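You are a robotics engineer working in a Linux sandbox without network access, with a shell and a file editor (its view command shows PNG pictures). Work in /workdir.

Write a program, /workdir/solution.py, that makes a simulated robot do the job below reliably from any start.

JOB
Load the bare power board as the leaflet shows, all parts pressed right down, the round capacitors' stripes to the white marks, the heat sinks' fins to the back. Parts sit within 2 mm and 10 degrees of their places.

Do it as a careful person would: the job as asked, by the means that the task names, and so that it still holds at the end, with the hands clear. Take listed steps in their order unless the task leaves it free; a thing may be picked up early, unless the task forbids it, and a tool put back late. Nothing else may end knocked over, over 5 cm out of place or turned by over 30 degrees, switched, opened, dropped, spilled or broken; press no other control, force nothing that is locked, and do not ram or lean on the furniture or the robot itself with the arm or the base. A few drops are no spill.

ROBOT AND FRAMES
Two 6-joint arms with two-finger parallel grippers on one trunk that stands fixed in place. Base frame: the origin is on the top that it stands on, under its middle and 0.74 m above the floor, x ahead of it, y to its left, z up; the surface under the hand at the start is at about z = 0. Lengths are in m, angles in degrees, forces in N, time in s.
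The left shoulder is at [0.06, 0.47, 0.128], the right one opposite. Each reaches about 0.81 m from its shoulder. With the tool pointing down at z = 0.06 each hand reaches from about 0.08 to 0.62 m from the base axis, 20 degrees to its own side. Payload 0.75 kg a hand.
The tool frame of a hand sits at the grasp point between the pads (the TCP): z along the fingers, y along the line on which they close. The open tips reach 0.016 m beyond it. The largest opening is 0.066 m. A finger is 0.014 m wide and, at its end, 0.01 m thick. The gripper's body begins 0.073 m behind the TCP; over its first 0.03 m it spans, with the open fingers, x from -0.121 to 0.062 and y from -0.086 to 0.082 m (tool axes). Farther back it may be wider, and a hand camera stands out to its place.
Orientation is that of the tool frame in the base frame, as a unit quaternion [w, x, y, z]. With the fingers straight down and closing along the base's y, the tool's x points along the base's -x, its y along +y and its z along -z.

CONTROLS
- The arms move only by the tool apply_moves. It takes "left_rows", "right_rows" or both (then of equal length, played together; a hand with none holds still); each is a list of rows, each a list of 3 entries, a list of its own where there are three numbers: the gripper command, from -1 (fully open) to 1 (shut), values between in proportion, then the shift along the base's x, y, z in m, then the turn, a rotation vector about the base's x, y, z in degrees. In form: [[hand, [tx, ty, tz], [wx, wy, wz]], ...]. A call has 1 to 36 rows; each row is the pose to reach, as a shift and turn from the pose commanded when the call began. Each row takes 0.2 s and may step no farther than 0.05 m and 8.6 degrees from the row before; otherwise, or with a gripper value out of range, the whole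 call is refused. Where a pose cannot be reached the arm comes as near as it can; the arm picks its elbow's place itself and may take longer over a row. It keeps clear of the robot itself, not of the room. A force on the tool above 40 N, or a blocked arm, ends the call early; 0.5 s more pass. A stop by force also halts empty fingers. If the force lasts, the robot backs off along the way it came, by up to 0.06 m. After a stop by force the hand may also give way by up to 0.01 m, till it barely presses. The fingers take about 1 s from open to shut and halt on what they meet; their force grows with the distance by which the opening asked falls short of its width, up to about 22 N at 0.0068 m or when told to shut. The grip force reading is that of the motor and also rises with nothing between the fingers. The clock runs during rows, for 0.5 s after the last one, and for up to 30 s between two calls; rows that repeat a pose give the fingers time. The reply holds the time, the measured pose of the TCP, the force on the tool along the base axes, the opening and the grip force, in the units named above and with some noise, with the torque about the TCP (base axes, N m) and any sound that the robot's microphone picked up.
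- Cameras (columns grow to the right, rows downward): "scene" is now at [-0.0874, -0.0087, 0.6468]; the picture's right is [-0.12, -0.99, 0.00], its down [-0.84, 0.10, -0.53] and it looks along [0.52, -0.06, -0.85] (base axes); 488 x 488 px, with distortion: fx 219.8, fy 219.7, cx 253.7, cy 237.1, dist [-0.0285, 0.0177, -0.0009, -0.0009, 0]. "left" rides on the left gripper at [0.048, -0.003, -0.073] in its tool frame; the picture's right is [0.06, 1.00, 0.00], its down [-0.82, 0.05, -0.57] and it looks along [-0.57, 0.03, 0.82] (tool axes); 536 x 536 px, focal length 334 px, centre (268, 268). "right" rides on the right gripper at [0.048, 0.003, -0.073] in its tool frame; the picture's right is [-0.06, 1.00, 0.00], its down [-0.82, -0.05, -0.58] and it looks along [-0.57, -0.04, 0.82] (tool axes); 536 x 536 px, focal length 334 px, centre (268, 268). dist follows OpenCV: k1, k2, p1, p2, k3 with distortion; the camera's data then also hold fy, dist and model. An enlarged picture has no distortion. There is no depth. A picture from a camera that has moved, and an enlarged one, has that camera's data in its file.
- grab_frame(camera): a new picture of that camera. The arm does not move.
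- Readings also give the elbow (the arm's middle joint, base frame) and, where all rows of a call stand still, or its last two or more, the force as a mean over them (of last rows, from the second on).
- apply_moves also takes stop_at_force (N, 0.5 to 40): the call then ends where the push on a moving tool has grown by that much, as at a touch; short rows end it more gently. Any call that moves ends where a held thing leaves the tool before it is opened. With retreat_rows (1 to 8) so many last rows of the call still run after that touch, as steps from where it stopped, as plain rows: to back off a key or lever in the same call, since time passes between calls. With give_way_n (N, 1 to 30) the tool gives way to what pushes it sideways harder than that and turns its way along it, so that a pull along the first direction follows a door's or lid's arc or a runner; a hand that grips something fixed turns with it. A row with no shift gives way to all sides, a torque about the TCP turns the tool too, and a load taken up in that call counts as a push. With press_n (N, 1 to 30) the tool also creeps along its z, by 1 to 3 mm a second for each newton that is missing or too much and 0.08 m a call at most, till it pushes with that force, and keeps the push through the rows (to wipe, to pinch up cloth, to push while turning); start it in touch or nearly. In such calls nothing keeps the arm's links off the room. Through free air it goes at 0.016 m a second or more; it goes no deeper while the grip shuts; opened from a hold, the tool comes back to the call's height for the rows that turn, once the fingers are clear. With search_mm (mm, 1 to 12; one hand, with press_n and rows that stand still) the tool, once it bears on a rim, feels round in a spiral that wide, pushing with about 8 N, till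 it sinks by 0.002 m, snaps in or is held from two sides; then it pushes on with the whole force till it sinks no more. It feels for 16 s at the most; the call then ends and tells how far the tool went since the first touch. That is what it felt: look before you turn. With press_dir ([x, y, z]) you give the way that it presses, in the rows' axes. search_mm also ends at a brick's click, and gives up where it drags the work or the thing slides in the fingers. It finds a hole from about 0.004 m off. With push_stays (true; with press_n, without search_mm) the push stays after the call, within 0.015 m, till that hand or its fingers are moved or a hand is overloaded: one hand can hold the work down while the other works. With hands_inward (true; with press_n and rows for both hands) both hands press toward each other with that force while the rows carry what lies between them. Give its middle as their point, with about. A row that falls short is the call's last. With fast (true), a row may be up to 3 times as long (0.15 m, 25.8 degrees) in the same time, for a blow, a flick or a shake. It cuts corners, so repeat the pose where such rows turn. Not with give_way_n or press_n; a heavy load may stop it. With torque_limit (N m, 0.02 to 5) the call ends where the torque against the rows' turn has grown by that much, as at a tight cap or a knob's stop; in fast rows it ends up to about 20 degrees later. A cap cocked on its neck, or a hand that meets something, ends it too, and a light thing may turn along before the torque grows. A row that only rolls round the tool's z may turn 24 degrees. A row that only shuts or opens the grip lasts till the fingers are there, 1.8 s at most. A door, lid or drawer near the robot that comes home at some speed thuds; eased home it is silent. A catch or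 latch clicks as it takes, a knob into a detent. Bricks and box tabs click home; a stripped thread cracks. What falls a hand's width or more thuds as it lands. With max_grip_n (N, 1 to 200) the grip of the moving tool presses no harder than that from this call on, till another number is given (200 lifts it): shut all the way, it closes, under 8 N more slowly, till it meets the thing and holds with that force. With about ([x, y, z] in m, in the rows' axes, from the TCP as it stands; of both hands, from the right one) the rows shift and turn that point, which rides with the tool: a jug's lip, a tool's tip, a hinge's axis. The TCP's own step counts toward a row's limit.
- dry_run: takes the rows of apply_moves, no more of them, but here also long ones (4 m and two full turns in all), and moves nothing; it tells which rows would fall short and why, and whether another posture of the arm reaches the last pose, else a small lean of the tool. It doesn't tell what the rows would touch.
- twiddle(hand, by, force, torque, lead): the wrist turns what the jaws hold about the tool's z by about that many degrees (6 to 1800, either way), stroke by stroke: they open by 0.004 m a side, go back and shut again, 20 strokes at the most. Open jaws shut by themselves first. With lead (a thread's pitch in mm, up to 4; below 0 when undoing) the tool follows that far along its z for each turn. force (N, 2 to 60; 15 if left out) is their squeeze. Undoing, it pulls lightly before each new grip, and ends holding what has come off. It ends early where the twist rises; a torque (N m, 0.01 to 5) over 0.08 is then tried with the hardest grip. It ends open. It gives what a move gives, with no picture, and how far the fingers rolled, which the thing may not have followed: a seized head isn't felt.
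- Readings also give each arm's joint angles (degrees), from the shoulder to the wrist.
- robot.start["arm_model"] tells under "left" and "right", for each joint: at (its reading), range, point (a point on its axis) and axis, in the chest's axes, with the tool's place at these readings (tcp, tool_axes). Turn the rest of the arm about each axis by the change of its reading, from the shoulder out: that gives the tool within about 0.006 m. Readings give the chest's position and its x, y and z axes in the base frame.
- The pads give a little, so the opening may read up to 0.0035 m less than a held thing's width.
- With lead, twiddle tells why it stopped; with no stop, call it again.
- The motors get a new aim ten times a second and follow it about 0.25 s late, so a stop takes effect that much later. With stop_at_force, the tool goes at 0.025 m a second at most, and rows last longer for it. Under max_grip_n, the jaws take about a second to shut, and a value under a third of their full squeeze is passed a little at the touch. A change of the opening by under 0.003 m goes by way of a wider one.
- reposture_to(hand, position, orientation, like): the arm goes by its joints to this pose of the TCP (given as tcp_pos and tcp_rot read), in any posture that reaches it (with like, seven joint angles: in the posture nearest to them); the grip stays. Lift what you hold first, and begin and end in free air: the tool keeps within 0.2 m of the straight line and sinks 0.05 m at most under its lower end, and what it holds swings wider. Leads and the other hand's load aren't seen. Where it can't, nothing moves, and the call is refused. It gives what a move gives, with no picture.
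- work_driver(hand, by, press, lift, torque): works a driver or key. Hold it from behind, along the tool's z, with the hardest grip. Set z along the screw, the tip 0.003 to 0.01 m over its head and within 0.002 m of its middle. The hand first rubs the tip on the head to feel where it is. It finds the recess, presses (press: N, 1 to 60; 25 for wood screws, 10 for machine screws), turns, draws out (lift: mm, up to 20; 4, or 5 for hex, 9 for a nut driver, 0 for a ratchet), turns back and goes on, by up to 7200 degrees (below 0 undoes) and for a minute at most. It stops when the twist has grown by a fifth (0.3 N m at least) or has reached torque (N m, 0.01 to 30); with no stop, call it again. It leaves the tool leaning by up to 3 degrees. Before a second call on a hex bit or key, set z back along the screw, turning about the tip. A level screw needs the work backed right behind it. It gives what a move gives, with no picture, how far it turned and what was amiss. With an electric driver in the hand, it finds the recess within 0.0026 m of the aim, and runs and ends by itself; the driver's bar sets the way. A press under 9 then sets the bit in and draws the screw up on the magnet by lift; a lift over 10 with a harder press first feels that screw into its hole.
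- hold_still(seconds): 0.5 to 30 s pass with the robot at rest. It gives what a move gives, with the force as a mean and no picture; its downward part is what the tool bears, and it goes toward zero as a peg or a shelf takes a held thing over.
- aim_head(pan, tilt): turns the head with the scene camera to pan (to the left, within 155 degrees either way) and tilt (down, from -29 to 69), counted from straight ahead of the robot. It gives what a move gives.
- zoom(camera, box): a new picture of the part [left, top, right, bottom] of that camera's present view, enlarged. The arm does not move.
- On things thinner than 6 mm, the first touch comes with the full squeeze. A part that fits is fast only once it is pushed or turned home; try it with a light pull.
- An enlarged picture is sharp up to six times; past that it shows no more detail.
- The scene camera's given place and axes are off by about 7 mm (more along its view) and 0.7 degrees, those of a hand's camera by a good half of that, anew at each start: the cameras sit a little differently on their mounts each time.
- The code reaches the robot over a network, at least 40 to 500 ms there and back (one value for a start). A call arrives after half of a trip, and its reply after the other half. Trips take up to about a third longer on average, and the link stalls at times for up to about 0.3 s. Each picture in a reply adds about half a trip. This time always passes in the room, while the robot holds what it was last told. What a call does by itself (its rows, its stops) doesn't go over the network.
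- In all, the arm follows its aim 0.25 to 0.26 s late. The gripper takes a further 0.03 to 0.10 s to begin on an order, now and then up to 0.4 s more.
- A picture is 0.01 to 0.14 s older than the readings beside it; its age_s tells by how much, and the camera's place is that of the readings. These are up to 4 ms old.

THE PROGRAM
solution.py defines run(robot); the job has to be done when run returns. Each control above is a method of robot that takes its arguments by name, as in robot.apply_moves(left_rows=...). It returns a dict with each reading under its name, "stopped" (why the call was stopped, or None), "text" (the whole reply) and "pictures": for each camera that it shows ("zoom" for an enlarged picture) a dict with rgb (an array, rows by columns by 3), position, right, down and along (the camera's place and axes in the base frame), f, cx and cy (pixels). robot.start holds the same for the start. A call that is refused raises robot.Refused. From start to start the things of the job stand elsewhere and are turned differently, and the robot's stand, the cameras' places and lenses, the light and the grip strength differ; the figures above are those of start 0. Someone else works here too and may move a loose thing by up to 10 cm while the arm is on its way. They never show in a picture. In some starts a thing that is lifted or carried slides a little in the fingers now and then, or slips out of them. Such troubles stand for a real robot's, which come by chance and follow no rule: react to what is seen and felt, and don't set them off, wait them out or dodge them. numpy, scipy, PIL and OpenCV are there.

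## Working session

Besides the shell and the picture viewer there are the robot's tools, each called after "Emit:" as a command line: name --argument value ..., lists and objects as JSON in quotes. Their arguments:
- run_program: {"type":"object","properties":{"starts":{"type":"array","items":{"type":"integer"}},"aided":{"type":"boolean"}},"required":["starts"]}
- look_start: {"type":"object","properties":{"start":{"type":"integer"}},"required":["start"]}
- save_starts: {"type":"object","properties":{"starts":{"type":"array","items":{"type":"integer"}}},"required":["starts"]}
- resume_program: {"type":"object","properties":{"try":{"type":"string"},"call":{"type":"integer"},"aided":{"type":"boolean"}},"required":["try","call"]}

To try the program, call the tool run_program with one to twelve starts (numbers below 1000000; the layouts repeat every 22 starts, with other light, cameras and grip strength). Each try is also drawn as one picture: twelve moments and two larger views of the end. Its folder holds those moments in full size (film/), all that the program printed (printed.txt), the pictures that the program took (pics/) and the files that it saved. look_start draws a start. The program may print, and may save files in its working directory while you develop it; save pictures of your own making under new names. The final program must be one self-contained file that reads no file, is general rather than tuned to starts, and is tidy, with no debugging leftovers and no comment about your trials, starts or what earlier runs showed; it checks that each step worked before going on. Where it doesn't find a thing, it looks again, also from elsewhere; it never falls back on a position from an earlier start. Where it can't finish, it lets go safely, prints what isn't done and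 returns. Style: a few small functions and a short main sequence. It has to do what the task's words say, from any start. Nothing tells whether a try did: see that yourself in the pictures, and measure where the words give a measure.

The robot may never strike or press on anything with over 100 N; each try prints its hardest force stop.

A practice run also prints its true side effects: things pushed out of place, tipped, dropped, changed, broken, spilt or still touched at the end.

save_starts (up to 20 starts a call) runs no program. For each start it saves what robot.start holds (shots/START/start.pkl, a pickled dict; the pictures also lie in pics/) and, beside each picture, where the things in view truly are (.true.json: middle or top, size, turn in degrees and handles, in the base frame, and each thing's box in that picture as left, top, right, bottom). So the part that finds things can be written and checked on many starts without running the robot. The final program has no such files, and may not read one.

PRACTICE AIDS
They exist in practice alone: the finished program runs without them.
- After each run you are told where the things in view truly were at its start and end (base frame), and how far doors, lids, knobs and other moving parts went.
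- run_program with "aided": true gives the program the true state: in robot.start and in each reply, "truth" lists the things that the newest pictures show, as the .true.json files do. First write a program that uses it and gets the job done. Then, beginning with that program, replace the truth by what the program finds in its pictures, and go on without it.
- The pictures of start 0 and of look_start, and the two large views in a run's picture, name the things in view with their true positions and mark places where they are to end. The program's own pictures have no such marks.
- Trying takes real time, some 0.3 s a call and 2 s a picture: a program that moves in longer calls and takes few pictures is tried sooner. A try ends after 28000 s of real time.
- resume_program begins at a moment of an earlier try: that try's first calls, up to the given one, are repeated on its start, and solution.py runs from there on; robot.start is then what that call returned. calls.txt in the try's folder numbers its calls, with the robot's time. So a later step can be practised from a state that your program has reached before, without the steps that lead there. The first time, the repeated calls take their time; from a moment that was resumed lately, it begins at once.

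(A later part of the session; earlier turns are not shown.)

View /tmp/m.png

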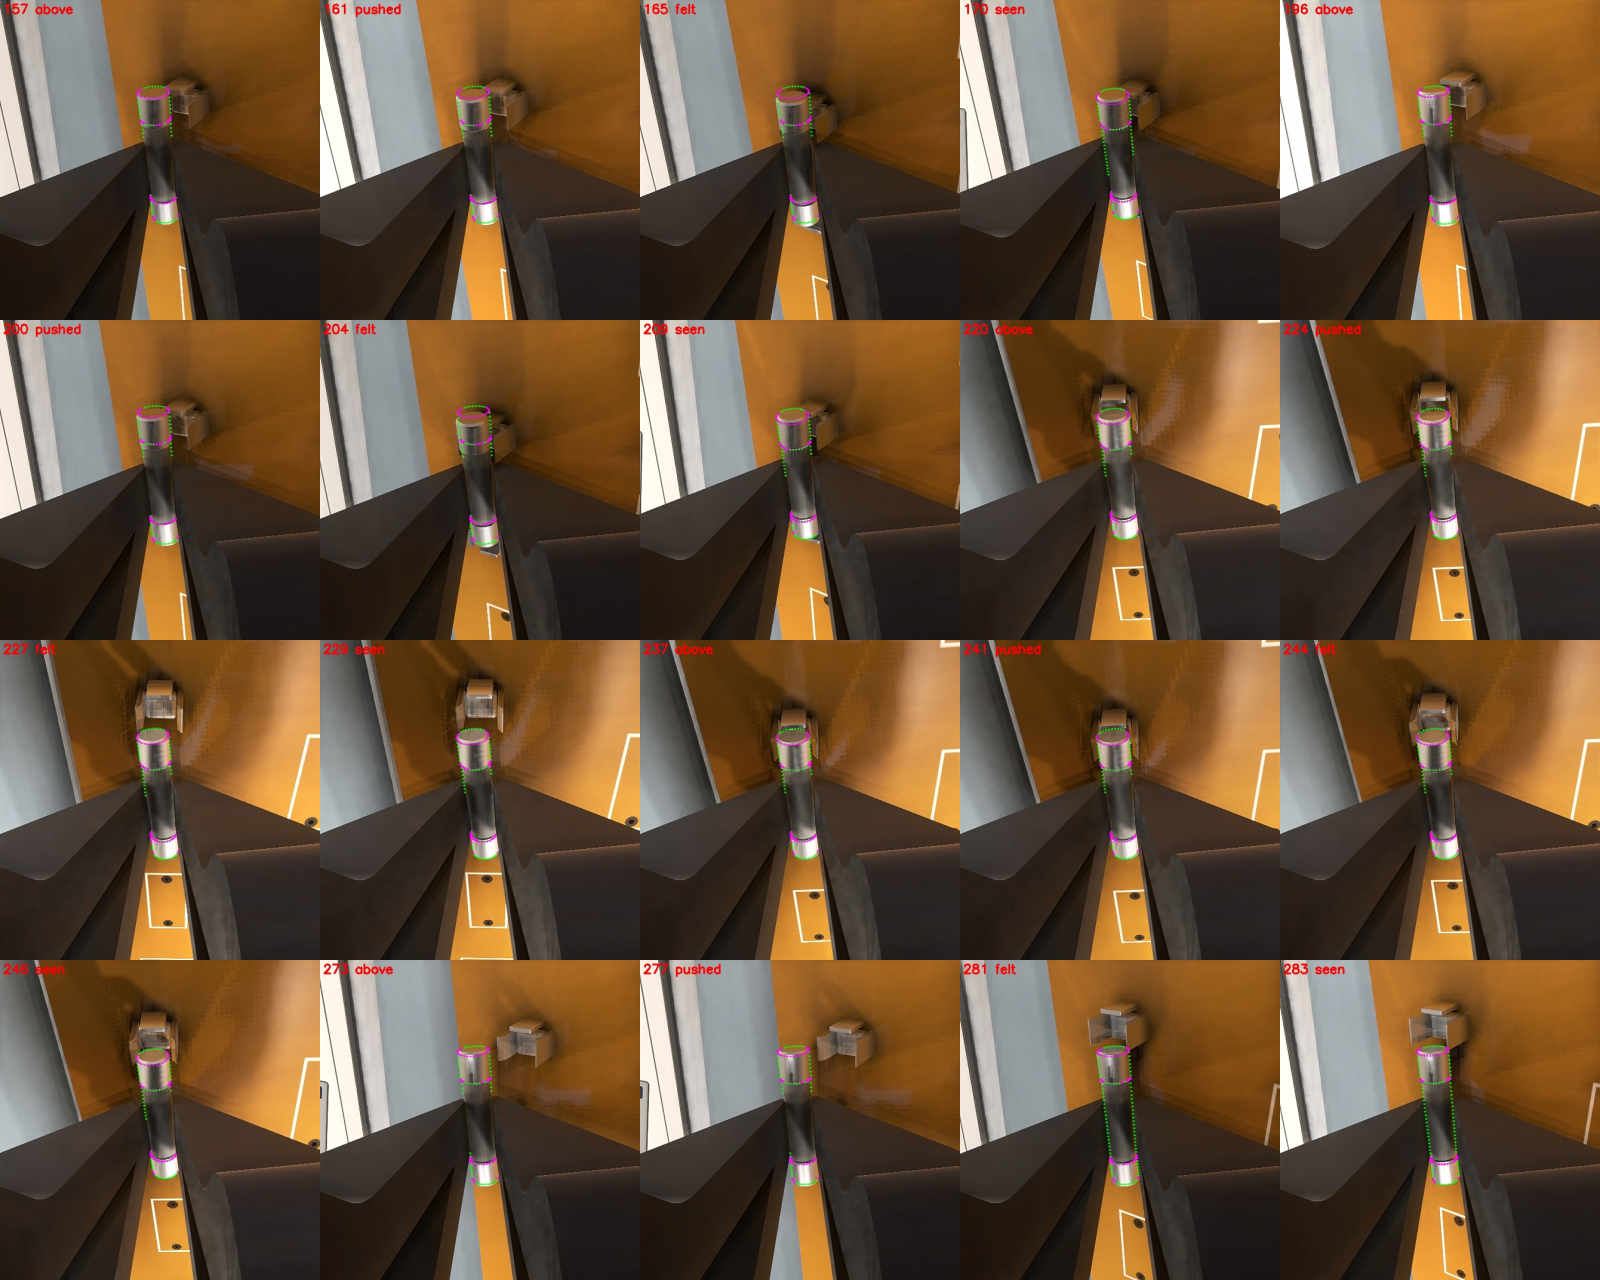

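```bash
cd /workdir; cat > dev/seats.py <<'EOF'
import sys,re,glob
for d in sorted(sum([glob.glob('/workdir/runs/'+a) for a in sys.argv[1].split(',')],[])):
    name=''; out=None; skip=sys.argv[2:] 
    for l in open(d+'/log.txt'):
        w=l.split()
        if len(w)<3: continue
        k=w[2]
        if k=='print': pr='pr %.0f'%float(w[3])+re.search(r'\(.*',l).group(0).replace('-0.0','0').replace('0.0','0')
        if k in('inspect',): name=re.search(r'inspect (\D+) -?\d',l).group(1); ins=re.search(r'moved (\(.*?\)) \((\S+) (\S+)',l)
        if any(s in name for s in skip): continue
        if k=='above': print('\n'+d[-7:].replace('start','s'),w[0],name[:11],pr,end=' ')
        if k in('above','down','pushed','felt','home','seen','slid'):
            m=re.search(r'\((.*?)\)\((.*?)\) off (\S+) (\S+)',l); print(k[0].upper()+'['+m.group(1)+']',end=' ')
            if k=='seen': print('slip',ins.group(1),ins.group(3),end=' ')
        if 'heard' in l: print('*'+re.search(r'heard: (\w+)',l).group(1),end=' ')
        if k=='seated': print('| seated',re.search(r'-?\d+ \d\.\d+ at',l).group(0)[:-3],re.search(r'moved (\(.*?\))',l).group(1),end=' ')
        if k=='off': print('OFF',w[4:],end=' ')
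        if k=='top': print('TOP',end=' ')
print()
EOF
python3 dev/seats.py '019*' fuse
```

```text
_s1 243 mains heade pr 377(-0.8 -0.6 -0.3)(0.1 -0.1 0) A[0.4 0.4 7.3] D[0.8 -0.0 2.8] P[0.6 -0.1 2.1] H[1.5 1.0 2.3] S[1.1 1.0 1.7] slip (-0.1 0.0 0.1) -0.1 | seated 48 0.74 (0.5 -0.0 0.1) 
s12 251 mains capac pr 386(0.1 -0.1 -0.3)(0.1 0.1 0) A[-0.5 0.1 6.6] D[-0.1 0.5 3.1] P[-0.2 0.6 3.0] F[0.4 2.5 -2.5] H[1.1 4.6 -4.1] S[1.2 1.6 -1.0] slip (0.4 -0.1 -3.2) 7.8 | seated 72 0.87 (-0.0 -0.4 -0.4) 
s12 278 output capa pr 254(0.3 0.4 -0.1)(0.1 0.1 0) A[-0.5 0.4 6.4] D[0.0 -0.5 2.9] P[-0.0 -0.2 0.9] H[1.6 1.8 -2.4] S[0.7 0.7 -0.5] slip (0.9 0.0 -1.9) 2.9 | seated 65 0.87 (-0.0 0.0 0.3) 
s12 318 main transf pr 247(-0.1 -0.2 -0.1)(0 0.1 0) A[-0.5 0.3 6.7] D[0.5 0.4 1.8] H[0.7 0.5 0.4] S[0.2 -0.0 0.7] slip (0.1 0.1 -0.3) 0.2 | seated 149 0.82 (-0.0 -0.3 1.1) 
s13 299 mains heade pr 96(-0.1 -0.2 0.1)(0 0 0) A[0.4 0.2 6.4] D[-1.1 -0.0 4.5] P[-0.6 -0.3 4.4] F[0.6 -1.2 -0.1] H[-5.6 -1.0 -2.3] S[-1.3 0.4 2.5] slip (-0.3 0.3 -5.4) 21.6 
s13 362 mains heade pr 131(0.5 0.3 -0.4)(0 0 0) A[-0.1 0.5 6.8] D[-1.0 -0.8 3.4] P[-0.7 -0.6 3.0] F[3.1 -0.9 -1.0] H[-1.4 0.7 -1.8] S[-1.0 -0.1 -1.0] slip (-0.4 0.0 -1.0) -5.3 | seated 51 0.76 (-0.0 -0.0 1.4) OFF ['1.49', '-0.49'] 
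s19 329 mains heade pr 241(-0.6 0.5 -0.2)(0 0 0) A[0.5 -0.2 5.9] D[0.8 -0.3 0.4] H[-1.0 0.3 -2.3] S[-0.5 0.8 -1.5] slip (-0.9 -0.0 -1.8) -0.7 | seated 53 0.86 (0.2 0.3 -0.5) 
s19 422 output head pr 173(-0.1 -0.1 0)(0 0 -0.1) A[-0.2 0.3 6.2] D[1.0 0.4 2.9] P[1.0 0.3 2.8] F[-0.7 -1.3 -1.2] H[0.8 -1.2 -2.0] S[-2.7 -1.8 -0.6] slip (-1.4 -0.0 -1.5) -4.0 
s19 437 output head pr 148(-1.3 -1.4 0)(0 0 -0.6) A[0.2 0.3 7.1] D[0.6 0.4 3.3] P[0.6 0.4 3.0] F[-2.5 -1.5 -0.5] H[-1.9 -1.2 -0.3] S[-3.5 -1.9 0.1] slip (-0.0 0.0 -0.2) -0.4 
s19 452 output head pr 175(-2.2 -0.9 0)(0 0 -0.6) A[-0.1 0.6 6.2] D[0.8 0.5 3.0] P[1.0 0.3 0.8] H[1.4 0.5 0.1] S[0.3 -0.4 0.4] slip (-0.0 0.0 0.0) -0.2 | seated 68 0.81 (-0.1 -0.2 -0.4) 
_s3 579 ring choke pr 401(0 -0.2 0.1)(0.1 0 -0.1) A[0.1 0.1 6.3] D[-1.3 0.7 4.2] P[-1.2 0.3 2.8] F[-1.6 1.2 -4.3] H[-2.2 2.8 -4.1] S[-0.6 -1.3 -0.3] slip (2.4 -0.0 -2.7) -12.3 | seated 48 0.64 (-0.1 0.2 -0.0) 
_s3 634 heat sink pr 243(-0.1 0.5 -0.1)(0 0 0.1) A[-0.0 0.0 6.4] *snap D[0.3 0.7 -0.4] H[-0.5 4.8 -10.0] *pop 
_s3 684 heat sink pr 206(-0.1 0.2 0.1)(0 0 0) A[-0.1 -0.2 7.9] *snap D[-0.3 0.6 0.0] H[0.6 4.1 -6.6] 
_s3 741 heat sink pr 208(0 0.1 0.2)(0 0 0) A[-0.3 0.5 7.3] D[0.4 0.8 2.2] *snap H[1.2 3.6 -3.7] S[0.4 0.4 1.6] slip (0.9 0.2 -5.2) 1.3 | seated 30 0.63 (0.2 -0.3 1.5) OFF ['0.62', '1.03'] 
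_s3 834 heat sink pr 227(0.4 -0.3 0)(0 0 0) A[-0.2 -0.0 6.5] D[0.0 0.8 1.6] *snap H[-3.0 1.5 -9.6] S[-0.7 -0.1 -1.5] slip (2.3 0.0 -7.7) -0.1 | seated 118 0.86 (0.0 -0.1 0.3) 
_s3 874 reservoir c pr 205(-0.1 0.4 -0.1)(0 0 0) A[-0.2 0.2 6.9] D[0.1 1.2 1.0] *snap H[-2.3 2.0 -2.6] S[-0.8 0.2 -0.9] slip (0.7 0.1 -1.4) 2.5 | seated 63 0.70 (-0.1 0.2 0.2) 
_s5 396 output head pr 190(0.3 -0.4 0.1)(-0.1 0.1 0) A[-0.2 -0.1 7.0] D[0.2 -0.1 3.2] P[-0.1 -0.1 0.1] H[-0.5 -0.4 -0.0] S[-0.7 -0.5 -0.0] slip (-0.0 0.0 -0.0) 0.1 | seated 68 0.77 (0.4 0.1 1.8) OFF ['0.78', '-0.30'] 
_s6 139 relay pr 418(0.4 -0.5 0.1)(0 0 0) A[-0.5 0.2 6.8] D[-0.5 -0.3 3.0] P[-0.5 -0.3 2.9] F[-2.0 -0.5 -1.6] H[-4.0 0.3 -3.7] S[-1.3 1.0 -0.5] slip (1.2 0.1 -2.8) 3.3 | seated 38 0.68 (0.3 -0.1 2.6) OFF ['1.17', '0.45'] 
_s6 183 line choke pr 275(-0.4 0.7 -0.2)(0 0 0) A[-0.3 -0.0 6.4] D[-0.2 -0.1 1.4] H[-0.9 2.2 -5.2] S[-0.6 0.2 -0.5] slip (1.1 -0.0 -4.6) 2.4 | seated 78 0.72 (-0.1 0.4 -0.0) 
_s6 221 main transf pr 375(-0.2 -0.3 0.2)(0 0 0) A[0.3 -0.3 5.7] D[-0.7 -0.8 1.9] H[-0.3 -0.9 0.2] S[0.2 0.2 1.1] slip (-0.1 0.0 -0.3) -0.3 | seated 136 0.81 (0.4 -0.0 1.3) OFF ['0.40', '0.14'] 
_s6 250 output capa pr 202(-0.2 0.3 0.1)(0 0 0.1) A[-0.1 0.4 5.8] D[-0.3 0.6 3.0] P[-0.3 0.7 2.9] F[0.8 -0.3 -2.2] H[0.5 1.8 -3.3] S[-0.6 1.1 -1.0] slip (0.6 -0.1 -1.5) -5.2 | seated 59 0.83 (0.1 0.3 0.5) 
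_s6 336 heat sink pr 343(-0.2 0.2 -0.1)(0 0 0) A[-0.0 0.2 5.2] D[-0.2 0.5 3.7] P[-0.3 0.6 3.7] *snap F[0.7 -1.5 -1.4] H[0.0 1.2 -5.4] S[0.2 -0.0 -0.3] slip (-2.0 0.1 -4.6) -2.7 | seated 146 0.85 (0.0 -0.0 -0.4) 
_s7 153 heat sink pr 204(-0.2 0.1 0.1)(0 0 0) A[1.7 1.0 5.5] D[0.1 0.5 1.8] *snap H[-2.7 0.4 -5.3] S[-0.1 -0.2 0.0] slip (2.2 0.0 -5.2) 0.3 | seated 104 0.85 (-0.1 0.1 0.1) 
_s7 192 reservoir c pr 407(0.2 -0.2 0)(0 -0.1 0) A[0.8 -0.3 5.6] D[1.0 -0.4 5.6] P[-0.2 -0.9 1.6] *snap H[1.6 -1.3 -0.6] S[-0.1 0.2 0.9] slip (1.0 0.3 -1.1) 1.6 | seated 67 0.75 (0.1 0.0 0.8) 
_s7 320 ring choke pr 431(0.2 0 0.2)(0 0.1 0) A[-0.1 -0.1 6.6] D[-1.1 -1.8 5.4] P[-1.2 -2.1 5.2] F[-0.6 0.1 0.5] H[-1.0 -0.4 0.1] S[-0.5 -0.7 1.9] slip (0.5 -0.2 -1.7) -1.0 | seated 51 0.74 (0.3 -0.1 1.2) OFF ['0.69', '0.07'] 
```

```bash
cd /workdir/runs; f(){ sed -n "/^$2 .*checkpoint/,/^$3 .*checkpoint/p" 019_start$1/log.txt | grep -v -E "truth|stops so far: ., the hardest at .. N'\]$" | cut -c1-150; }; f 12 145 190; echo; f 6 261 283; echo; f 7 200 254 | grep -v spot; echo;  f 7 279 302; ls 019_start{1,5,12,6,7}/dbg/*again.jpg | tr '\n' ' ' | sed 's/019_start//g; s/.dbg.0/:/g; s/_again.jpg//g'
```

```text
145 356 checkpoint ==== filled 0 loose 25 cpu 211 rss 218 wall 15:34
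147 360 first bridge rectifier 53 0.83 at (430.7 160.2 7.0) moved (2.2 -3.1 -3.3) (179.7 -7.7 -2.6)
149 365 examine bridge rectifier 76 0.70 at (428.6 163.2 11.2) moved (-2.1 3.0 4.2) (-176.4 7.9 -0.7)
149 365 pick bridge rectifier 15.11 left (0.1 1.0 0.0) (-1.0 0.0 0.0) (-0.0 -1.0 -0.0) (0.0 2.5 13.5)
151 371 again bridge rectifier 42 0.78 at (428.8 163.3 10.2) moved (0.2 0.1 -1.0) (-0.1 -0.1 0.2)
155 375 reached (1.4 0.5 -1.0) (-7.2 5.9 2.4)
156 376 pinch bridge rectifier 20.80 22.00 (-1.7 -0.9 1.2)(0.1 -0.4 -0.0)
158 378 inspect bridge rectifier 33 0.85 at (-3.6 -0.1 18.3) moved (-1.2 -0.1 2.1) (-1.3 -3.4 0.7)
158 378 pass 12.29 (-0.0 -1.0 0.0) (0.0 0.0 1.0) (0.0 0.0 4.5)
162 389 inspect bridge rectifier 36 0.86 at (-2.6 -0.3 16.7) moved (1.0 -0.1 -1.6) (-0.7 5.1 -0.3)
163 389 again bridge rectifier 30 0.75 at (338.1 157.4 127.1) moved (1.5 0.1 0.0) (-1.8 1.3 1.1)
169 395 reached (-0.2 0.1 -3.6) (-3.6 -8.8 2.5)
the fingers did not get round the bridge rectifier; trying again
169 395 checkpoint ==== filled 0 loose 24 cpu 218 rss 225 wall 15:34
170 397 pass 11.17 (-0.0 -1.0 0.0) (0.0 0.0 1.0) (0.0 0.0 4.5)
173 401 inspect bridge rectifier 38 0.87 at (-2.6 -0.4 16.7) moved (-0.0 -0.1 -0.0) (-0.7 -0.1 -0.6)
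174 401 again bridge rectifier 29 0.77 at (339.0 157.0 128.5) moved (1.7 -0.1 0.4) (0.3 -0.4 -0.3)
179 406 reached (-0.9 0.4 -3.0) (-1.1 -3.7 1.4)
the fingers did not get round the bridge rectifier; trying again
179 406 checkpoint ==== filled 0 loose 24 cpu 220 rss 236 wall 15:35
180 408 pass 11.55 (-0.0 -1.0 0.0) (0.0 0.0 1.0) (0.0 0.0 4.5)
183 411 inspect bridge rectifier 38 0.87 at (-2.6 -0.4 16.6) moved (0.0 -0.0 -0.1) (-0.4 0.2 -0.2)
184 411 again bridge rectifier 26 0.73 at (339.3 156.5 128.7) moved (1.3 -0.4 -0.0) (-0.8 1.3 0.2)
190 417 reached (0.2 -1.3 -2.9) (0.1 3.1 5.6)
the fingers did not get round the bridge rectifier; trying again
190 417 checkpoint ==== filled 0 loose 24 cpu 221 rss 237 wall 15:35

261 569 checkpoint ==== filled 4 loose 18 cpu 236 rss 241 wall 15:50
263 575 first heat sink 103 0.67 at (187.8 -590.3 14.1) moved (-0.6 -0.3 -1.4) (-1.8 -0.6 0.1)
265 581 examine heat sink 180 0.63 at (188.6 -590.1 15.5) moved (0.8 0.2 1.3) (1.3 0.2 -0.1)
265 581 pick heat sink 12.76 right (0.0 -1.0 0.0) (1.0 -0.0 0.0) (0.0 1.0 0.3) (-0.0 2.5 6.8)
267 589 again heat sink 111 0.82 at (189.0 -590.1 13.3) moved (0.4 0.0 -2.2) (-0.4 -0.1 -0.0)
272 595 reached (-1.0 0.9 -4.4) (-8.6 2.6 32.3)
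the fingers did not get round the heat sink; trying again
272 595 checkpoint ==== filled 4 loose 18 cpu 244 rss 241 wall 15:51
275 598 first heat sink 121 0.84 at (188.7 -590.3 13.2) moved (-0.3 -0.2 -0.1) (-5.8 1.9 -0.0)
277 603 examine heat sink 169 0.64 at (188.5 -590.3 15.9) moved (-0.2 0.0 2.6) (5.5 -2.5 0.1)
277 603 pick heat sink 12.80 right (0.0 -1.0 0.0) (1.0 -0.0 0.0) (0.0 1.0 0.3) (-0.0 2.5 6.8)
279 611 again heat sink 108 0.81 at (189.0 -590.1 13.3) moved (0.5 0.2 -2.6) (0.0 0.5 0.0)
283 616 reached (-1.9 0.8 -4.6) (-7.3 -0.9 28.4)
the fingers did not get round the heat sink; trying again
283 616 checkpoint ==== filled 4 loose 18 cpu 253 rss 241 wall 15:52

200 470 checkpoint ==== filled 2 loose 23 cpu 249 rss 240 wall 15:37
202 474 overview (345.8 118.2 46.8) 629
211 496 overview (368.4 249.3 39.3) 569
216 507 overview (370.0 -46.8 22.7) 544
219 512 overview (161.4 198.8 12.0) 507
223 517 overview (139.6 57.3 12.0) 476
230 534 overview (195.0 315.7 12.0) 460
233 539 first reservoir capacitor 50 0.72 at (158.9 355.2 9.5) moved (-1.4 0.2 -4.1) (-17.0 -4.2 -0.4)
235 546 examine reservoir capacitor 71 0.73 at (159.9 355.4 12.4) moved (0.9 0.2 3.0) (162.6 34.5 6.3)
235 546 pick reservoir capacitor 14.10 left (0.0 -1.0 0.0) (-0.9 0.5 0.0) (0.5 0.9 0.0) (0.2 0.4 33.5)
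237 559 again reservoir capacitor 43 0.76 at (159.8 355.1 12.0) moved (-0.1 -0.3 -0.5) (-0.1 0.3 0.2)
240 563 reply stopped in row 1 (left hand): the force on the tool passed its limit at 41 N (the readings are from after the stop); the commanded pose 
a move was stopped (stopped in row 1 (left hand): the force on the tool passed its limit at 41 N (the readings are from after the stop); the commanded
242 565 checkpoint ==== filled 2 loose 24 cpu 311 rss 240 wall 15:40
245 568 first reservoir capacitor 49 0.75 at (159.7 355.1 11.8) moved (-0.1 -0.0 -0.2) (-2.2 -0.0 0.2)
247 576 examine reservoir capacitor 105 0.74 at (159.9 355.0 12.1) moved (0.3 -0.1 0.3) (-2.5 -1.0 -0.1)
247 576 pick reservoir capacitor 14.44 left (-0.0 -1.0 0.0) (0.8 -0.5 0.0) (0.5 0.8 -0.3) (-0.0 -0.0 29.9)
249 586 again reservoir capacitor 108 0.81 at (160.3 355.9 12.1) moved (0.4 0.9 0.0) (0.0 -0.4 -0.1)
252 590 reply stopped in row 1 (left hand): the force on the tool passed its limit at 42 N (the readings are from after the stop); the commanded pose 
a move was stopped (stopped in row 1 (left hand): the force on the tool passed its limit at 42 N (the readings are from after the stop); the commanded
254 593 checkpoint ==== filled 2 loose 24 cpu 323 rss 240 wall 15:41

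279 651 checkpoint ==== filled 2 loose 24 cpu 342 rss 240 wall 15:42
281 654 first ring choke 66 0.63 at (155.5 -103.6 1.1) moved (0.2 1.7 -5.2) (-153.8 68.4 -5.4)
283 659 examine ring choke 80 0.54 at (155.6 -104.8 3.7) moved (0.1 -1.2 2.6) (153.9 -67.9 4.5)
283 659 pick ring choke 7.34 right (-0.0 -1.0 -0.1) (1.0 -0.0 0.0) (0.0 1.0 -0.0) (-0.0 -0.5 13.5)
285 664 again ring choke 41 0.54 at (156.7 -105.6 4.6) moved (1.1 -0.8 0.9) (0.3 -0.2 -0.6)
290 670 reached (-0.2 -0.5 0.4) (-0.9 -2.7 1.5)
291 671 pinch ring choke 22.80 23.50 (0.2 0.6 -0.2)(-0.1 0.0 0.1)
293 673 inspect ring choke 50 0.61 at (4.1 -0.5 11.1) moved (0.5 -0.5 -1.6) (0.1 2.5 -0.0)
293 673 pass 4.11 (0.0 1.0 0.0) (0.0 0.0 -1.0) (-0.0 -0.0 17.0)
296 679 inspect ring choke 47 0.60 at (3.8 -0.5 11.7) moved (-0.2 -0.0 0.6) (-0.1 -3.4 -0.2)
297 679 again ring choke 47 0.77 at (342.0 -163.7 128.8) moved (1.7 -0.6 1.7) (1.0 0.4 -0.1)
302 685 reached (-0.2 0.4 -4.7) (-1.3 2.7 3.9)
the fingers did not get round the ring choke; trying again
302 685 checkpoint ==== filled 2 loose 23 cpu 351 rss 240 wall 15:43
1:039 1:043 1:047 1:051 1:055 1:080 12:038 12:041 12:043 12:045 12:049 12:052 12:056 12:059 12:067 12:087 5:037 5:050 5:077 5:090 5:103 5:107 5:111 5:115 5:119 5:122 6:030 6:041 6:044 6:052 6:055 6:066 6:074 6:078 6:082 6:086 6:089 6:092 7:034 7:042 7:046 7:073 7:077 7:081 7:085 7:089 7:092 7:094 
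```

View /workdir/runs/019_start3/film.png

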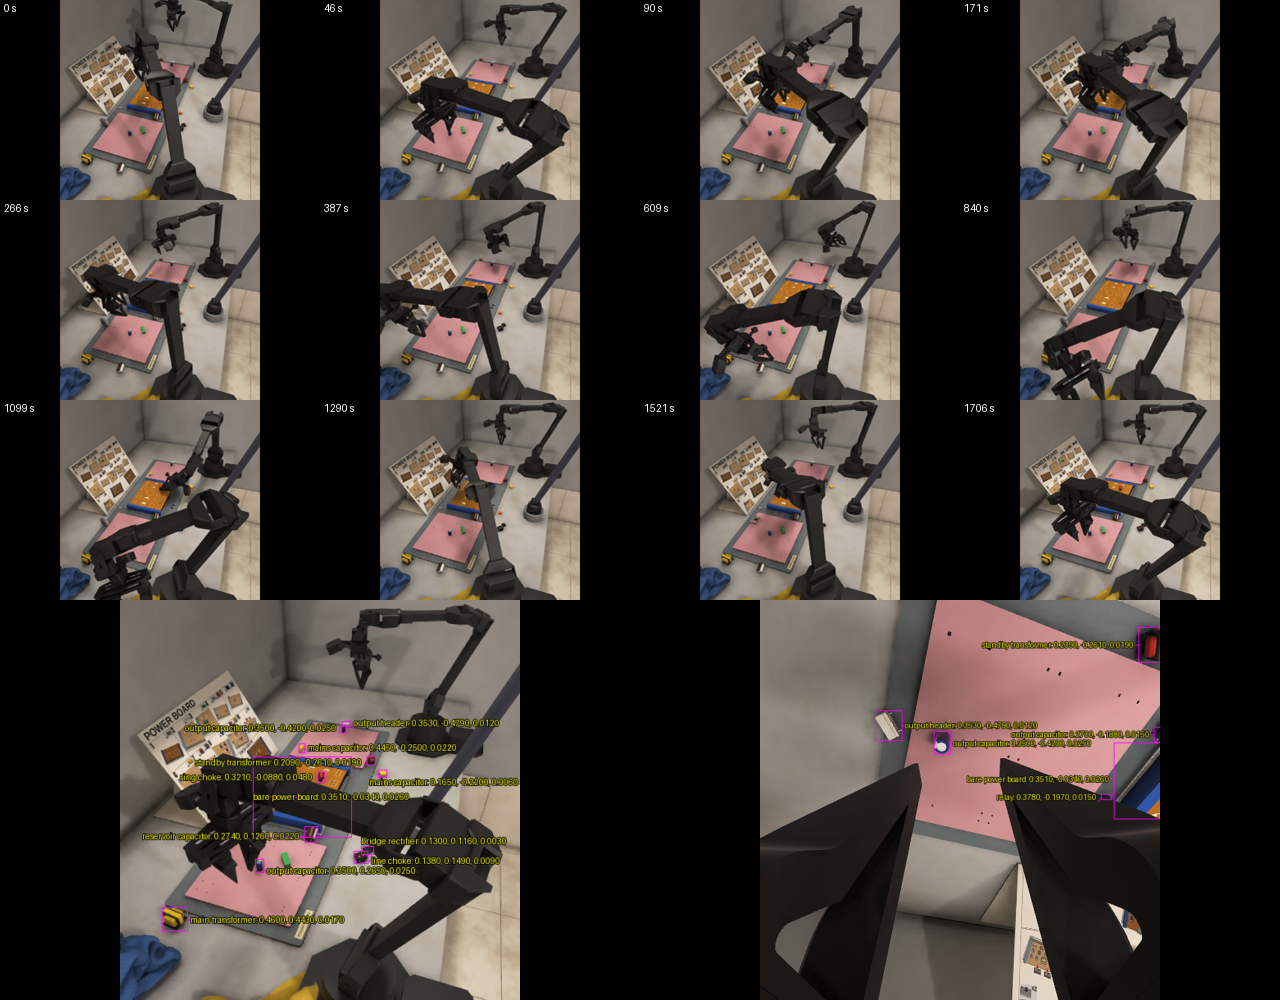

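```bash
cd /workdir; ls; wc -l src/*; cat src/00_head.py src/10_shapes.py
```

```text
dev
pics
runs
shots
solution.py
src
start0
   156 src/00_head.py
   202 src/10_shapes.py
   378 src/20_vision.py
    75 src/25_board.py
   174 src/30_arm.py
   254 src/35_rig.py
    77 src/40_calibrate.py
    75 src/42_bench.py
   157 src/45_survey.py
   231 src/50_plan.py
   156 src/60_skills.py
   131 src/70_seat.py
   122 src/90_main.py
  2188 total
"""Loads the bare power board as its leaflet shows.

The hand cameras are first calibrated on the board's print. Every part is then found by fitting
its shape to pictures, picked up, passed between the hands until it is held the right way up,
guided into its holes by sight, pressed home and checked. Lengths are in mm, angles in radians,
poses are 4x4 matrices. A part's frame has its origin in the middle of its seat, z up.
"""
from collections import namedtuple
from contextlib import suppress
from functools import cached_property, lru_cache
from itertools import permutations, product

import cv2
import numpy as np
from scipy.optimize import least_squares
from scipy.spatial import ConvexHull, HalfspaceIntersection
from scipy.spatial.distance import cdist
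from scipy.spatial.transform import Rotation

cv2.setNumThreads(1)
X, Y, Z = np.eye(3)
DEG = np.pi / 180
norm = np.linalg.norm


class Trouble(Exception):
    """A step did not work."""


class DeadEnd(Trouble):
    """There is no way on from here."""


class Lost(Trouble):
    """A part is not where it was thought to be."""

    def __init__(self, part, how):
        super().__init__(f"the {part.name} {how}")
        self.part = part


# ---------------------------------------------------------------- geometry

def pose(rotation=np.eye(3), place=(0, 0, 0)):
    rotation, place = np.asarray(rotation, float), np.asarray(place, float)
    T = np.zeros(np.broadcast_shapes(rotation.shape[:-2], place.shape[:-1]) + (4, 4))
    T[..., :3, :3], T[..., :3, 3], T[..., 3, 3] = rotation, place, 1
    return T


def shift(vector):
    return pose(place=vector)


def spin(axis, angle):
    """Rotation matrices about a coordinate axis (0, 1, 2)."""
    angle = np.asarray(angle, float)
    R = np.zeros(angle.shape + (3, 3))
    i, j = (axis + 1) % 3, (axis + 2) % 3
    R[..., axis, axis] = 1
    R[..., i, i] = R[..., j, j] = np.cos(angle)
    R[..., j, i] = np.sin(angle)
    R[..., i, j] = -np.sin(angle)
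    return R


def turn(rotvec, about=(0, 0, 0)):
    R = cv2.Rodrigues(np.array(rotvec, float))[0]
    return pose(R, about - R @ about)


def nudge(x):
    return shift(x[3:]) @ turn(x[:3])


def rotvec(T):
    return Rotation.from_matrix(T[..., :3, :3]).as_rotvec()


def inv(T):
    R = np.swapaxes(T[..., :3, :3], -1, -2)
    return pose(R, -(R @ T[..., :3, 3:])[..., 0])


def apply(T, points):
    points = np.asarray(points, float)
    if points.ndim == 1:
        return T[..., :3, :3] @ points + T[..., :3, 3]
    return points @ np.swapaxes(T[..., :3, :3], -1, -2) + T[..., None, :3, 3]


def unit(v):
    return v / (norm(v, axis=-1, keepdims=True) + 1e-12)


def cross(a, b):
    return a[..., [1, 2, 0]] * b[..., [2, 0, 1]] - a[..., [2, 0, 1]] * b[..., [1, 2, 0]]


def facing(z):
    """A rotation whose z axis is the given direction."""
    x = unit(cross(X if abs(z[0]) < 0.8 else Y, z))
    return np.stack([x, cross(z, x), z], 1)


def directions(n):
    """Evenly spread unit vectors."""
    z = 1 - (2 * np.arange(n) + 1) / n
    angle = np.arange(n) * np.pi * (3 - 5 ** 0.5)
    return np.c_[np.sqrt(1 - z * z) * np.cos(angle), np.sqrt(1 - z * z) * np.sin(angle), z]


class Solid:
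    """The convex hull of some points."""

    def __init__(self, corners, planes=None):
        if planes is None:
            hull = ConvexHull(corners)
            corners, planes = hull.points[hull.vertices], np.unique(hull.equations.round(5), axis=0)
        self.corners, self.planes = corners, planes

    def at(self, T):
        return Solid(apply(T, self.corners), self.planes @ inv(T))

    def distance(self, points):
        """A lower bound of each point's distance, negative inside."""
        return (self.planes[:, :3] @ points.T + self.planes[:, 3:]).max(0)


def box(x, y, z):
    return Solid(np.array(list(product(x, y, z)), float))


def clearance(points, solids, enough=20.0):
    """The distance of each point from the nearest solid, as far as it is less than enough."""
    flat = np.ascontiguousarray(points.reshape(-1, 3).T, np.float32)
    result = np.full(flat.shape[1], enough, np.float32)
    least, most = flat.min(1, initial=1e9), flat.max(1, initial=-1e9)
    for solid in solids:
        low, high = solid.corners.min(0) - enough, solid.corners.max(0) + enough
        if (low < most).all() and (high > least).all():
            near = np.flatnonzero(((flat > np.float32(low)[:, None]) & (flat < np.float32(high)[:, None])).all(0))
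            result[near] = np.minimum(result[near], solid.distance(flat[:, near].T))
    return result.reshape(points.shape[:-1])


def blocked(points, eye, solids, slack=0.0):
    """Which points are hidden from the eye by the solids."""
    planes = np.concatenate([s.planes for s in solids]).astype(np.float32)
    first = np.cumsum([0] + [len(s.planes) for s in solids[:-1]])
    here = planes[:, :3] @ points.T.astype(np.float32) + (planes[:, 3:] + slack)
    rate = (planes[:, :3] @ eye + planes[:, 3] + slack).astype(np.float32)[:, None] - here
    t = -here / np.where(rate == 0, 1e-9, rate)
    enter = np.maximum.reduceat(np.where(rate < 0, t, 0), first).clip(0)
    leave = np.minimum.reduceat(np.where(rate >= 0, t, 1), first).clip(None, 1)
    return (enter < leave).any(0)
# ---------------------------------------------------------------- the parts' shapes

Piece = namedtuple("Piece", "corners colour mark", defaults=[False])
PIN = 5.0


def block(x, y, z, colour, bevel=0.0, mark=False):
    """A box with bevelled edges; each extent is a (low, high) pair or a width about zero."""
    low, high = np.array([e if np.ndim(e) else (-e / 2, e / 2) for e in (x, y, z)], float).T
    signs = np.array(list(product((-1, 1), repeat=3)))
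    corners = [(low + high) / 2 + signs * ((high - low) / 2 - bevel * (1 - axis)) for axis in (X, Y, Z)]
    return Piece(np.concatenate(corners), colour, mark)


def lathe(profile, colour, axis=2, at=(0, 0, 0), arc=np.pi, sides=32, mark=False):
    """A round body from (radius, height) pairs; with an arc, only the sector about +x."""
    angles = np.linspace(-arc, arc, max(3, round(sides * arc / np.pi)) + 1)
    points = np.array([(r * np.cos(a), r * np.sin(a), h) for r, h in profile for a in angles])
    return Piece(np.roll(points, axis + 1, axis=1) + at, colour, mark)


def cut(piece, axis, level):
    """The piece flattened where it comes closer to zero than the level."""
    corners = piece.corners.copy()
    corners[:, axis] = np.sign(level) * np.maximum(np.sign(level) * corners[:, axis], abs(level))
    return piece._replace(corners=corners)


def pins(x, y=0.0, radius=0.6):
    profile = [(0.15, -PIN), (radius, 1.5 - PIN), (radius, 0)]
    spots = product((-x, x), {-y, y})
    return [lathe(profile, "pin", at=(a, b, 0), sides=8) for a, b in spots]


def header(length, colour):
    return [block(length, 10, (0, 3.5), colour, 0.6),
            block(length, 10, (3.5, 13), colour, 0.3),
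            block(length - 2.8, 7.2, (12, 13.05), "hollow", mark=True)]


def can(radius, height, colour, stripe):
    r, h = radius, height
    return [lathe([(r - 0.6, 0), (r, 0.6), (r, 2), (r - 0.5, 2.6)], colour),
            lathe([(r - 0.5, 2.6), (r, 3.6), (r, h - 1), (r - 1, h)], colour),
            lathe([(r * 0.6, 4), (r + 0.1, 4), (r + 0.1, h - 1), (r - 0.95, h + 0.1), (r * 0.6, h + 0.1)],
                  "white", arc=stripe * DEG, mark=True),
            lathe([(r * 0.62, h - 1), (r * 0.62, h + 0.15)], "metal", mark=True)]


def transformer(base, core, tape, coil, colour):
    winding = block(*coil, colour, 2.0)
    (length, thickness, height), foot = core, base[2][1]
    return [block(*base, "black", 0.7), block(length - 0.2, thickness, (foot, height - 0.1), "black", 1.0),
            block(length, tape, (foot + 1, height), colour, 0.3, mark=True),
            cut(winding, 1, thickness / 2), cut(winding, 1, -thickness / 2)]


def line_choke():
    profile = [(1.2, 5), (4.1, 7.8), (4.1, 19), (2.6, 21.5)]
    coils = [cut(lathe(profile, "copper", at=(x, side * 4.4, 0), sides=16), 1, side * 3.7)
             for x in (-5.1, 5.1) for side in (-1, 1)]
    return [block(26, 18, (0, 4), "black", 0.7), block(26, 7.4, (4, 25), "black", 1.0), *coils]


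def ring_choke():
    middle = (0, 0, 15)
    return [block(22.4, 14, (0, 3), "black", 0.7),
            lathe([(9, -5.5), (11, -3.8), (12, -1.3), (12, 1.3), (11, 3.8), (9, 5.5)], "copper", 1, middle),
            lathe([(4.5, -5.6), (4.5, 5.6)], "hollow", 1, middle, sides=8)]


def heat_sink():
    fins = [block((x - 0.65, x + 0.65), (1.5, 10.5), (0, 30), "metal") for x in np.linspace(-22.35, 22.35, 8)]
    return [block(46, 3, (0, 30), "metal"), *fins, block(10, (-6, -1.5), (0.3, 16), "black", 0.5),
            lathe([(2.3, -6.6), (2.3, -6)], "metal", 1, (0, 0, 12), sides=16, mark=True)]


def fuse():
    caps = [lathe([(3.15, side * 9.5), (3.15, side * 15)], "metal", 0, sides=16) for side in (-1, 1)]
    return [lathe([(3, -9.5), (3, 9.5)], "ceramic", 0, sides=16), *caps]


def cover():
    return [block(39, 15, (0, 13), "green", 0.6), block(34.4, 10, (-0.05, 1), "hollow", mark=True)]


def wrap(points):
    """A solid of at most 26 faces around the points."""
    normals = unit(np.array([n for n in product((-1, 0, 1), repeat=3) if any(n)], float))
    planes = np.c_[normals, -(points @ normals.T).max(0)]
    return Solid(HalfspaceIntersection(planes, points.mean(0)).intersections, planes)


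class Shape:
    """Convex pieces, with samples of their edges and faces for fitting to pictures."""

    def __init__(self, pieces):
        self.pieces = pieces
        self.solids = [Solid(p.corners) for p in pieces]
        self.corners = np.concatenate([p.corners for p in pieces])
        body = np.concatenate([p.corners for p in pieces if p.colour != "pin" and not p.mark])
        self.middle = (body.min(0) + body.max(0)) / 2
        self.half = np.ptp(body, axis=0) / 2
        self.radius = norm(self.corners - self.middle, axis=1).max()
        self.colours = sorted({p.colour for p in pieces})
        self.hull = wrap(self.corners)

    def edges_of(self, k):
        """Rows of point, tangent, both faces' normals, weight as an outline, weight as a crease."""
        piece, rows = self.pieces[k], []
        hull = ConvexHull(piece.corners)
        for face, others in enumerate(hull.neighbors):
            for corner, other in enumerate(others):
                n1, n2 = hull.equations[[face, other], :3]
                if other > face and n1 @ n2 < 0.9995:
                    a, b = piece.corners[np.delete(hull.simplices[face], corner)]
                    count = int(norm(b - a) / 0.9) + 1
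                    step = norm(b - a) / count * (1.5 if piece.colour == "pin" else 1)
                    crease = 0 if n1 @ n2 > 0.8 or piece.colour == "pin" else 0.2 if n1 @ n2 > 0.5 else 0.45
                    crease = 1 if piece.mark and n1 @ n2 < 0.3 else crease
                    rows += [[*(a + (b - a) * (i + 0.5) / count), *unit(b - a), *n1, *n2, step, step * crease]
                             for i in range(count)]
        rows = np.array(rows)
        for j, other in enumerate(self.pieces):
            if j != k:
                depth = -self.solids[j].distance(rows[:, :3])
                rows[depth > 0.04, 12:] = 0
                rows[depth > -0.2, 12:] *= 0.3 if other.colour == piece.colour else 1
        return rows[rows[:, 12] > 0]

    def faces_of(self, k):
        """Rows of point, normal times area, colour number."""
        piece, rng = self.pieces[k], np.random.default_rng(0)
        hull = ConvexHull(piece.corners)
        corners = piece.corners[hull.simplices]
        area = norm(cross(corners[:, 1] - corners[:, 0], corners[:, 2] - corners[:, 0]), axis=1) / 2
        count = int(area.sum() / 4) + 1
        face = np.searchsorted(np.cumsum(area), (np.arange(count) + 0.5) / count * area.sum())
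        points = np.einsum("ni,nij->nj", rng.dirichlet([1, 1, 1], count), corners[face])
        rows = np.c_[points, hull.equations[face, :3] * area.sum() / count,
                     np.full(count, self.colours.index(piece.colour))]
        buried = [solid.distance(points) < 0.01 for j, solid in enumerate(self.solids) if j != k]
        return rows[~np.any(buried, axis=0)]

    @cached_property
    def edges(self):
        return np.concatenate([self.edges_of(k) for k in range(len(self.pieces))])

    @cached_property
    def faces(self):
        return np.concatenate([self.faces_of(k) for k in range(len(self.pieces))])

    def edges_from(self, eye):
        """Points, tangents and weights of the edges that show from an eye in the shape's frame."""
        rows = self.edges
        sight = eye - rows[:, :3]
        front1, front2 = (rows[:, 6:9] * sight).sum(1) > 0, (rows[:, 9:12] * sight).sum(1) > 0
        weight = np.where(front1 != front2, rows[:, 12], rows[:, 13] * front1)
        rows, weight = rows[weight > 0], weight[weight > 0]
        shown = ~blocked(rows[:, :3], eye, self.solids, 0.12)
        rows, weight = rows[shown], weight[shown]
        weight = weight * norm(cross(rows[:, 3:6], unit(eye - rows[:, :3])), axis=1)
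        flat = (unit(rows[:, :3] - eye) @ facing(unit(self.middle - eye)))[:, :2] * norm(self.middle - eye)
        cells = np.unique(np.floor(flat / 1.3) @ (1, 1000), return_inverse=True)[1]
        return rows[:, :3], rows[:, 3:6], weight / np.maximum(1, np.bincount(cells, weight)[cells] / 1.7)

    @staticmethod
    def signal(view, lines, normals):
        return view.contrast(lines, normals[:, None])

    def faces_from(self, eye):
        """Points, apparent areas and colour numbers of the faces that show from an eye."""
        area = (self.faces[:, 3:6] * unit(eye - self.faces[:, :3])).sum(1)
        rows, area = self.faces[area > 0], area[area > 0]
        shown = ~blocked(rows[:, :3], eye, self.solids, 0.03)
        return rows[shown, :3], area[shown], rows[shown, 6].astype(int)


SHAPES = {name: Shape(pieces) for name, pieces in {
    "fuse": fuse(),
    "fuse cover": cover(),
    "output header": header(28, "white") + pins(10),
    "mains header": header(16, "orange") + pins(4),
    "bridge rectifier": [block(22, 6, (0, 19), "black", 0.9)] + pins(7.55),
    "relay": [block(20, 16, (0, 17), "teal", 0.9)] + pins(6.25),
    "mains capacitor": [block(26, 11, (0, 19), "yellow", 1.0)] + pins(11.25),
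    "ring choke": ring_choke() + pins(6.25),
    "line choke": line_choke() + pins(7.5),
    "output capacitor": can(8, 25, "blue", 33) + pins(3.75, radius=0.5),
    "standby transformer": transformer((21.6, 20, (0, 3.2)), (24, 8.8, 20), 5.2, (16, 17.6, (4, 16.6)), "red")
    + pins(7.5, 7),
    "main transformer": transformer((36, 34, (0, 3.5)), (40, 15, 30), 9.2, (27, 30, (4, 25.5)), "yellow")
    + pins(12.5, 13),
    "heat sink": heat_sink() + pins(19, radius=0.9),
    "reservoir capacitor": can(12.5, 35, "brown", 27) + pins(5),
}.items()}
CANS = ("output capacitor", "reservoir capacitor")


def round_axis(shape):
    """The axis about which a part's body is round, if there is one."""
    return {SHAPES["fuse"]: 0, **{SHAPES[name]: 2 for name in CANS}}.get(shape)
```

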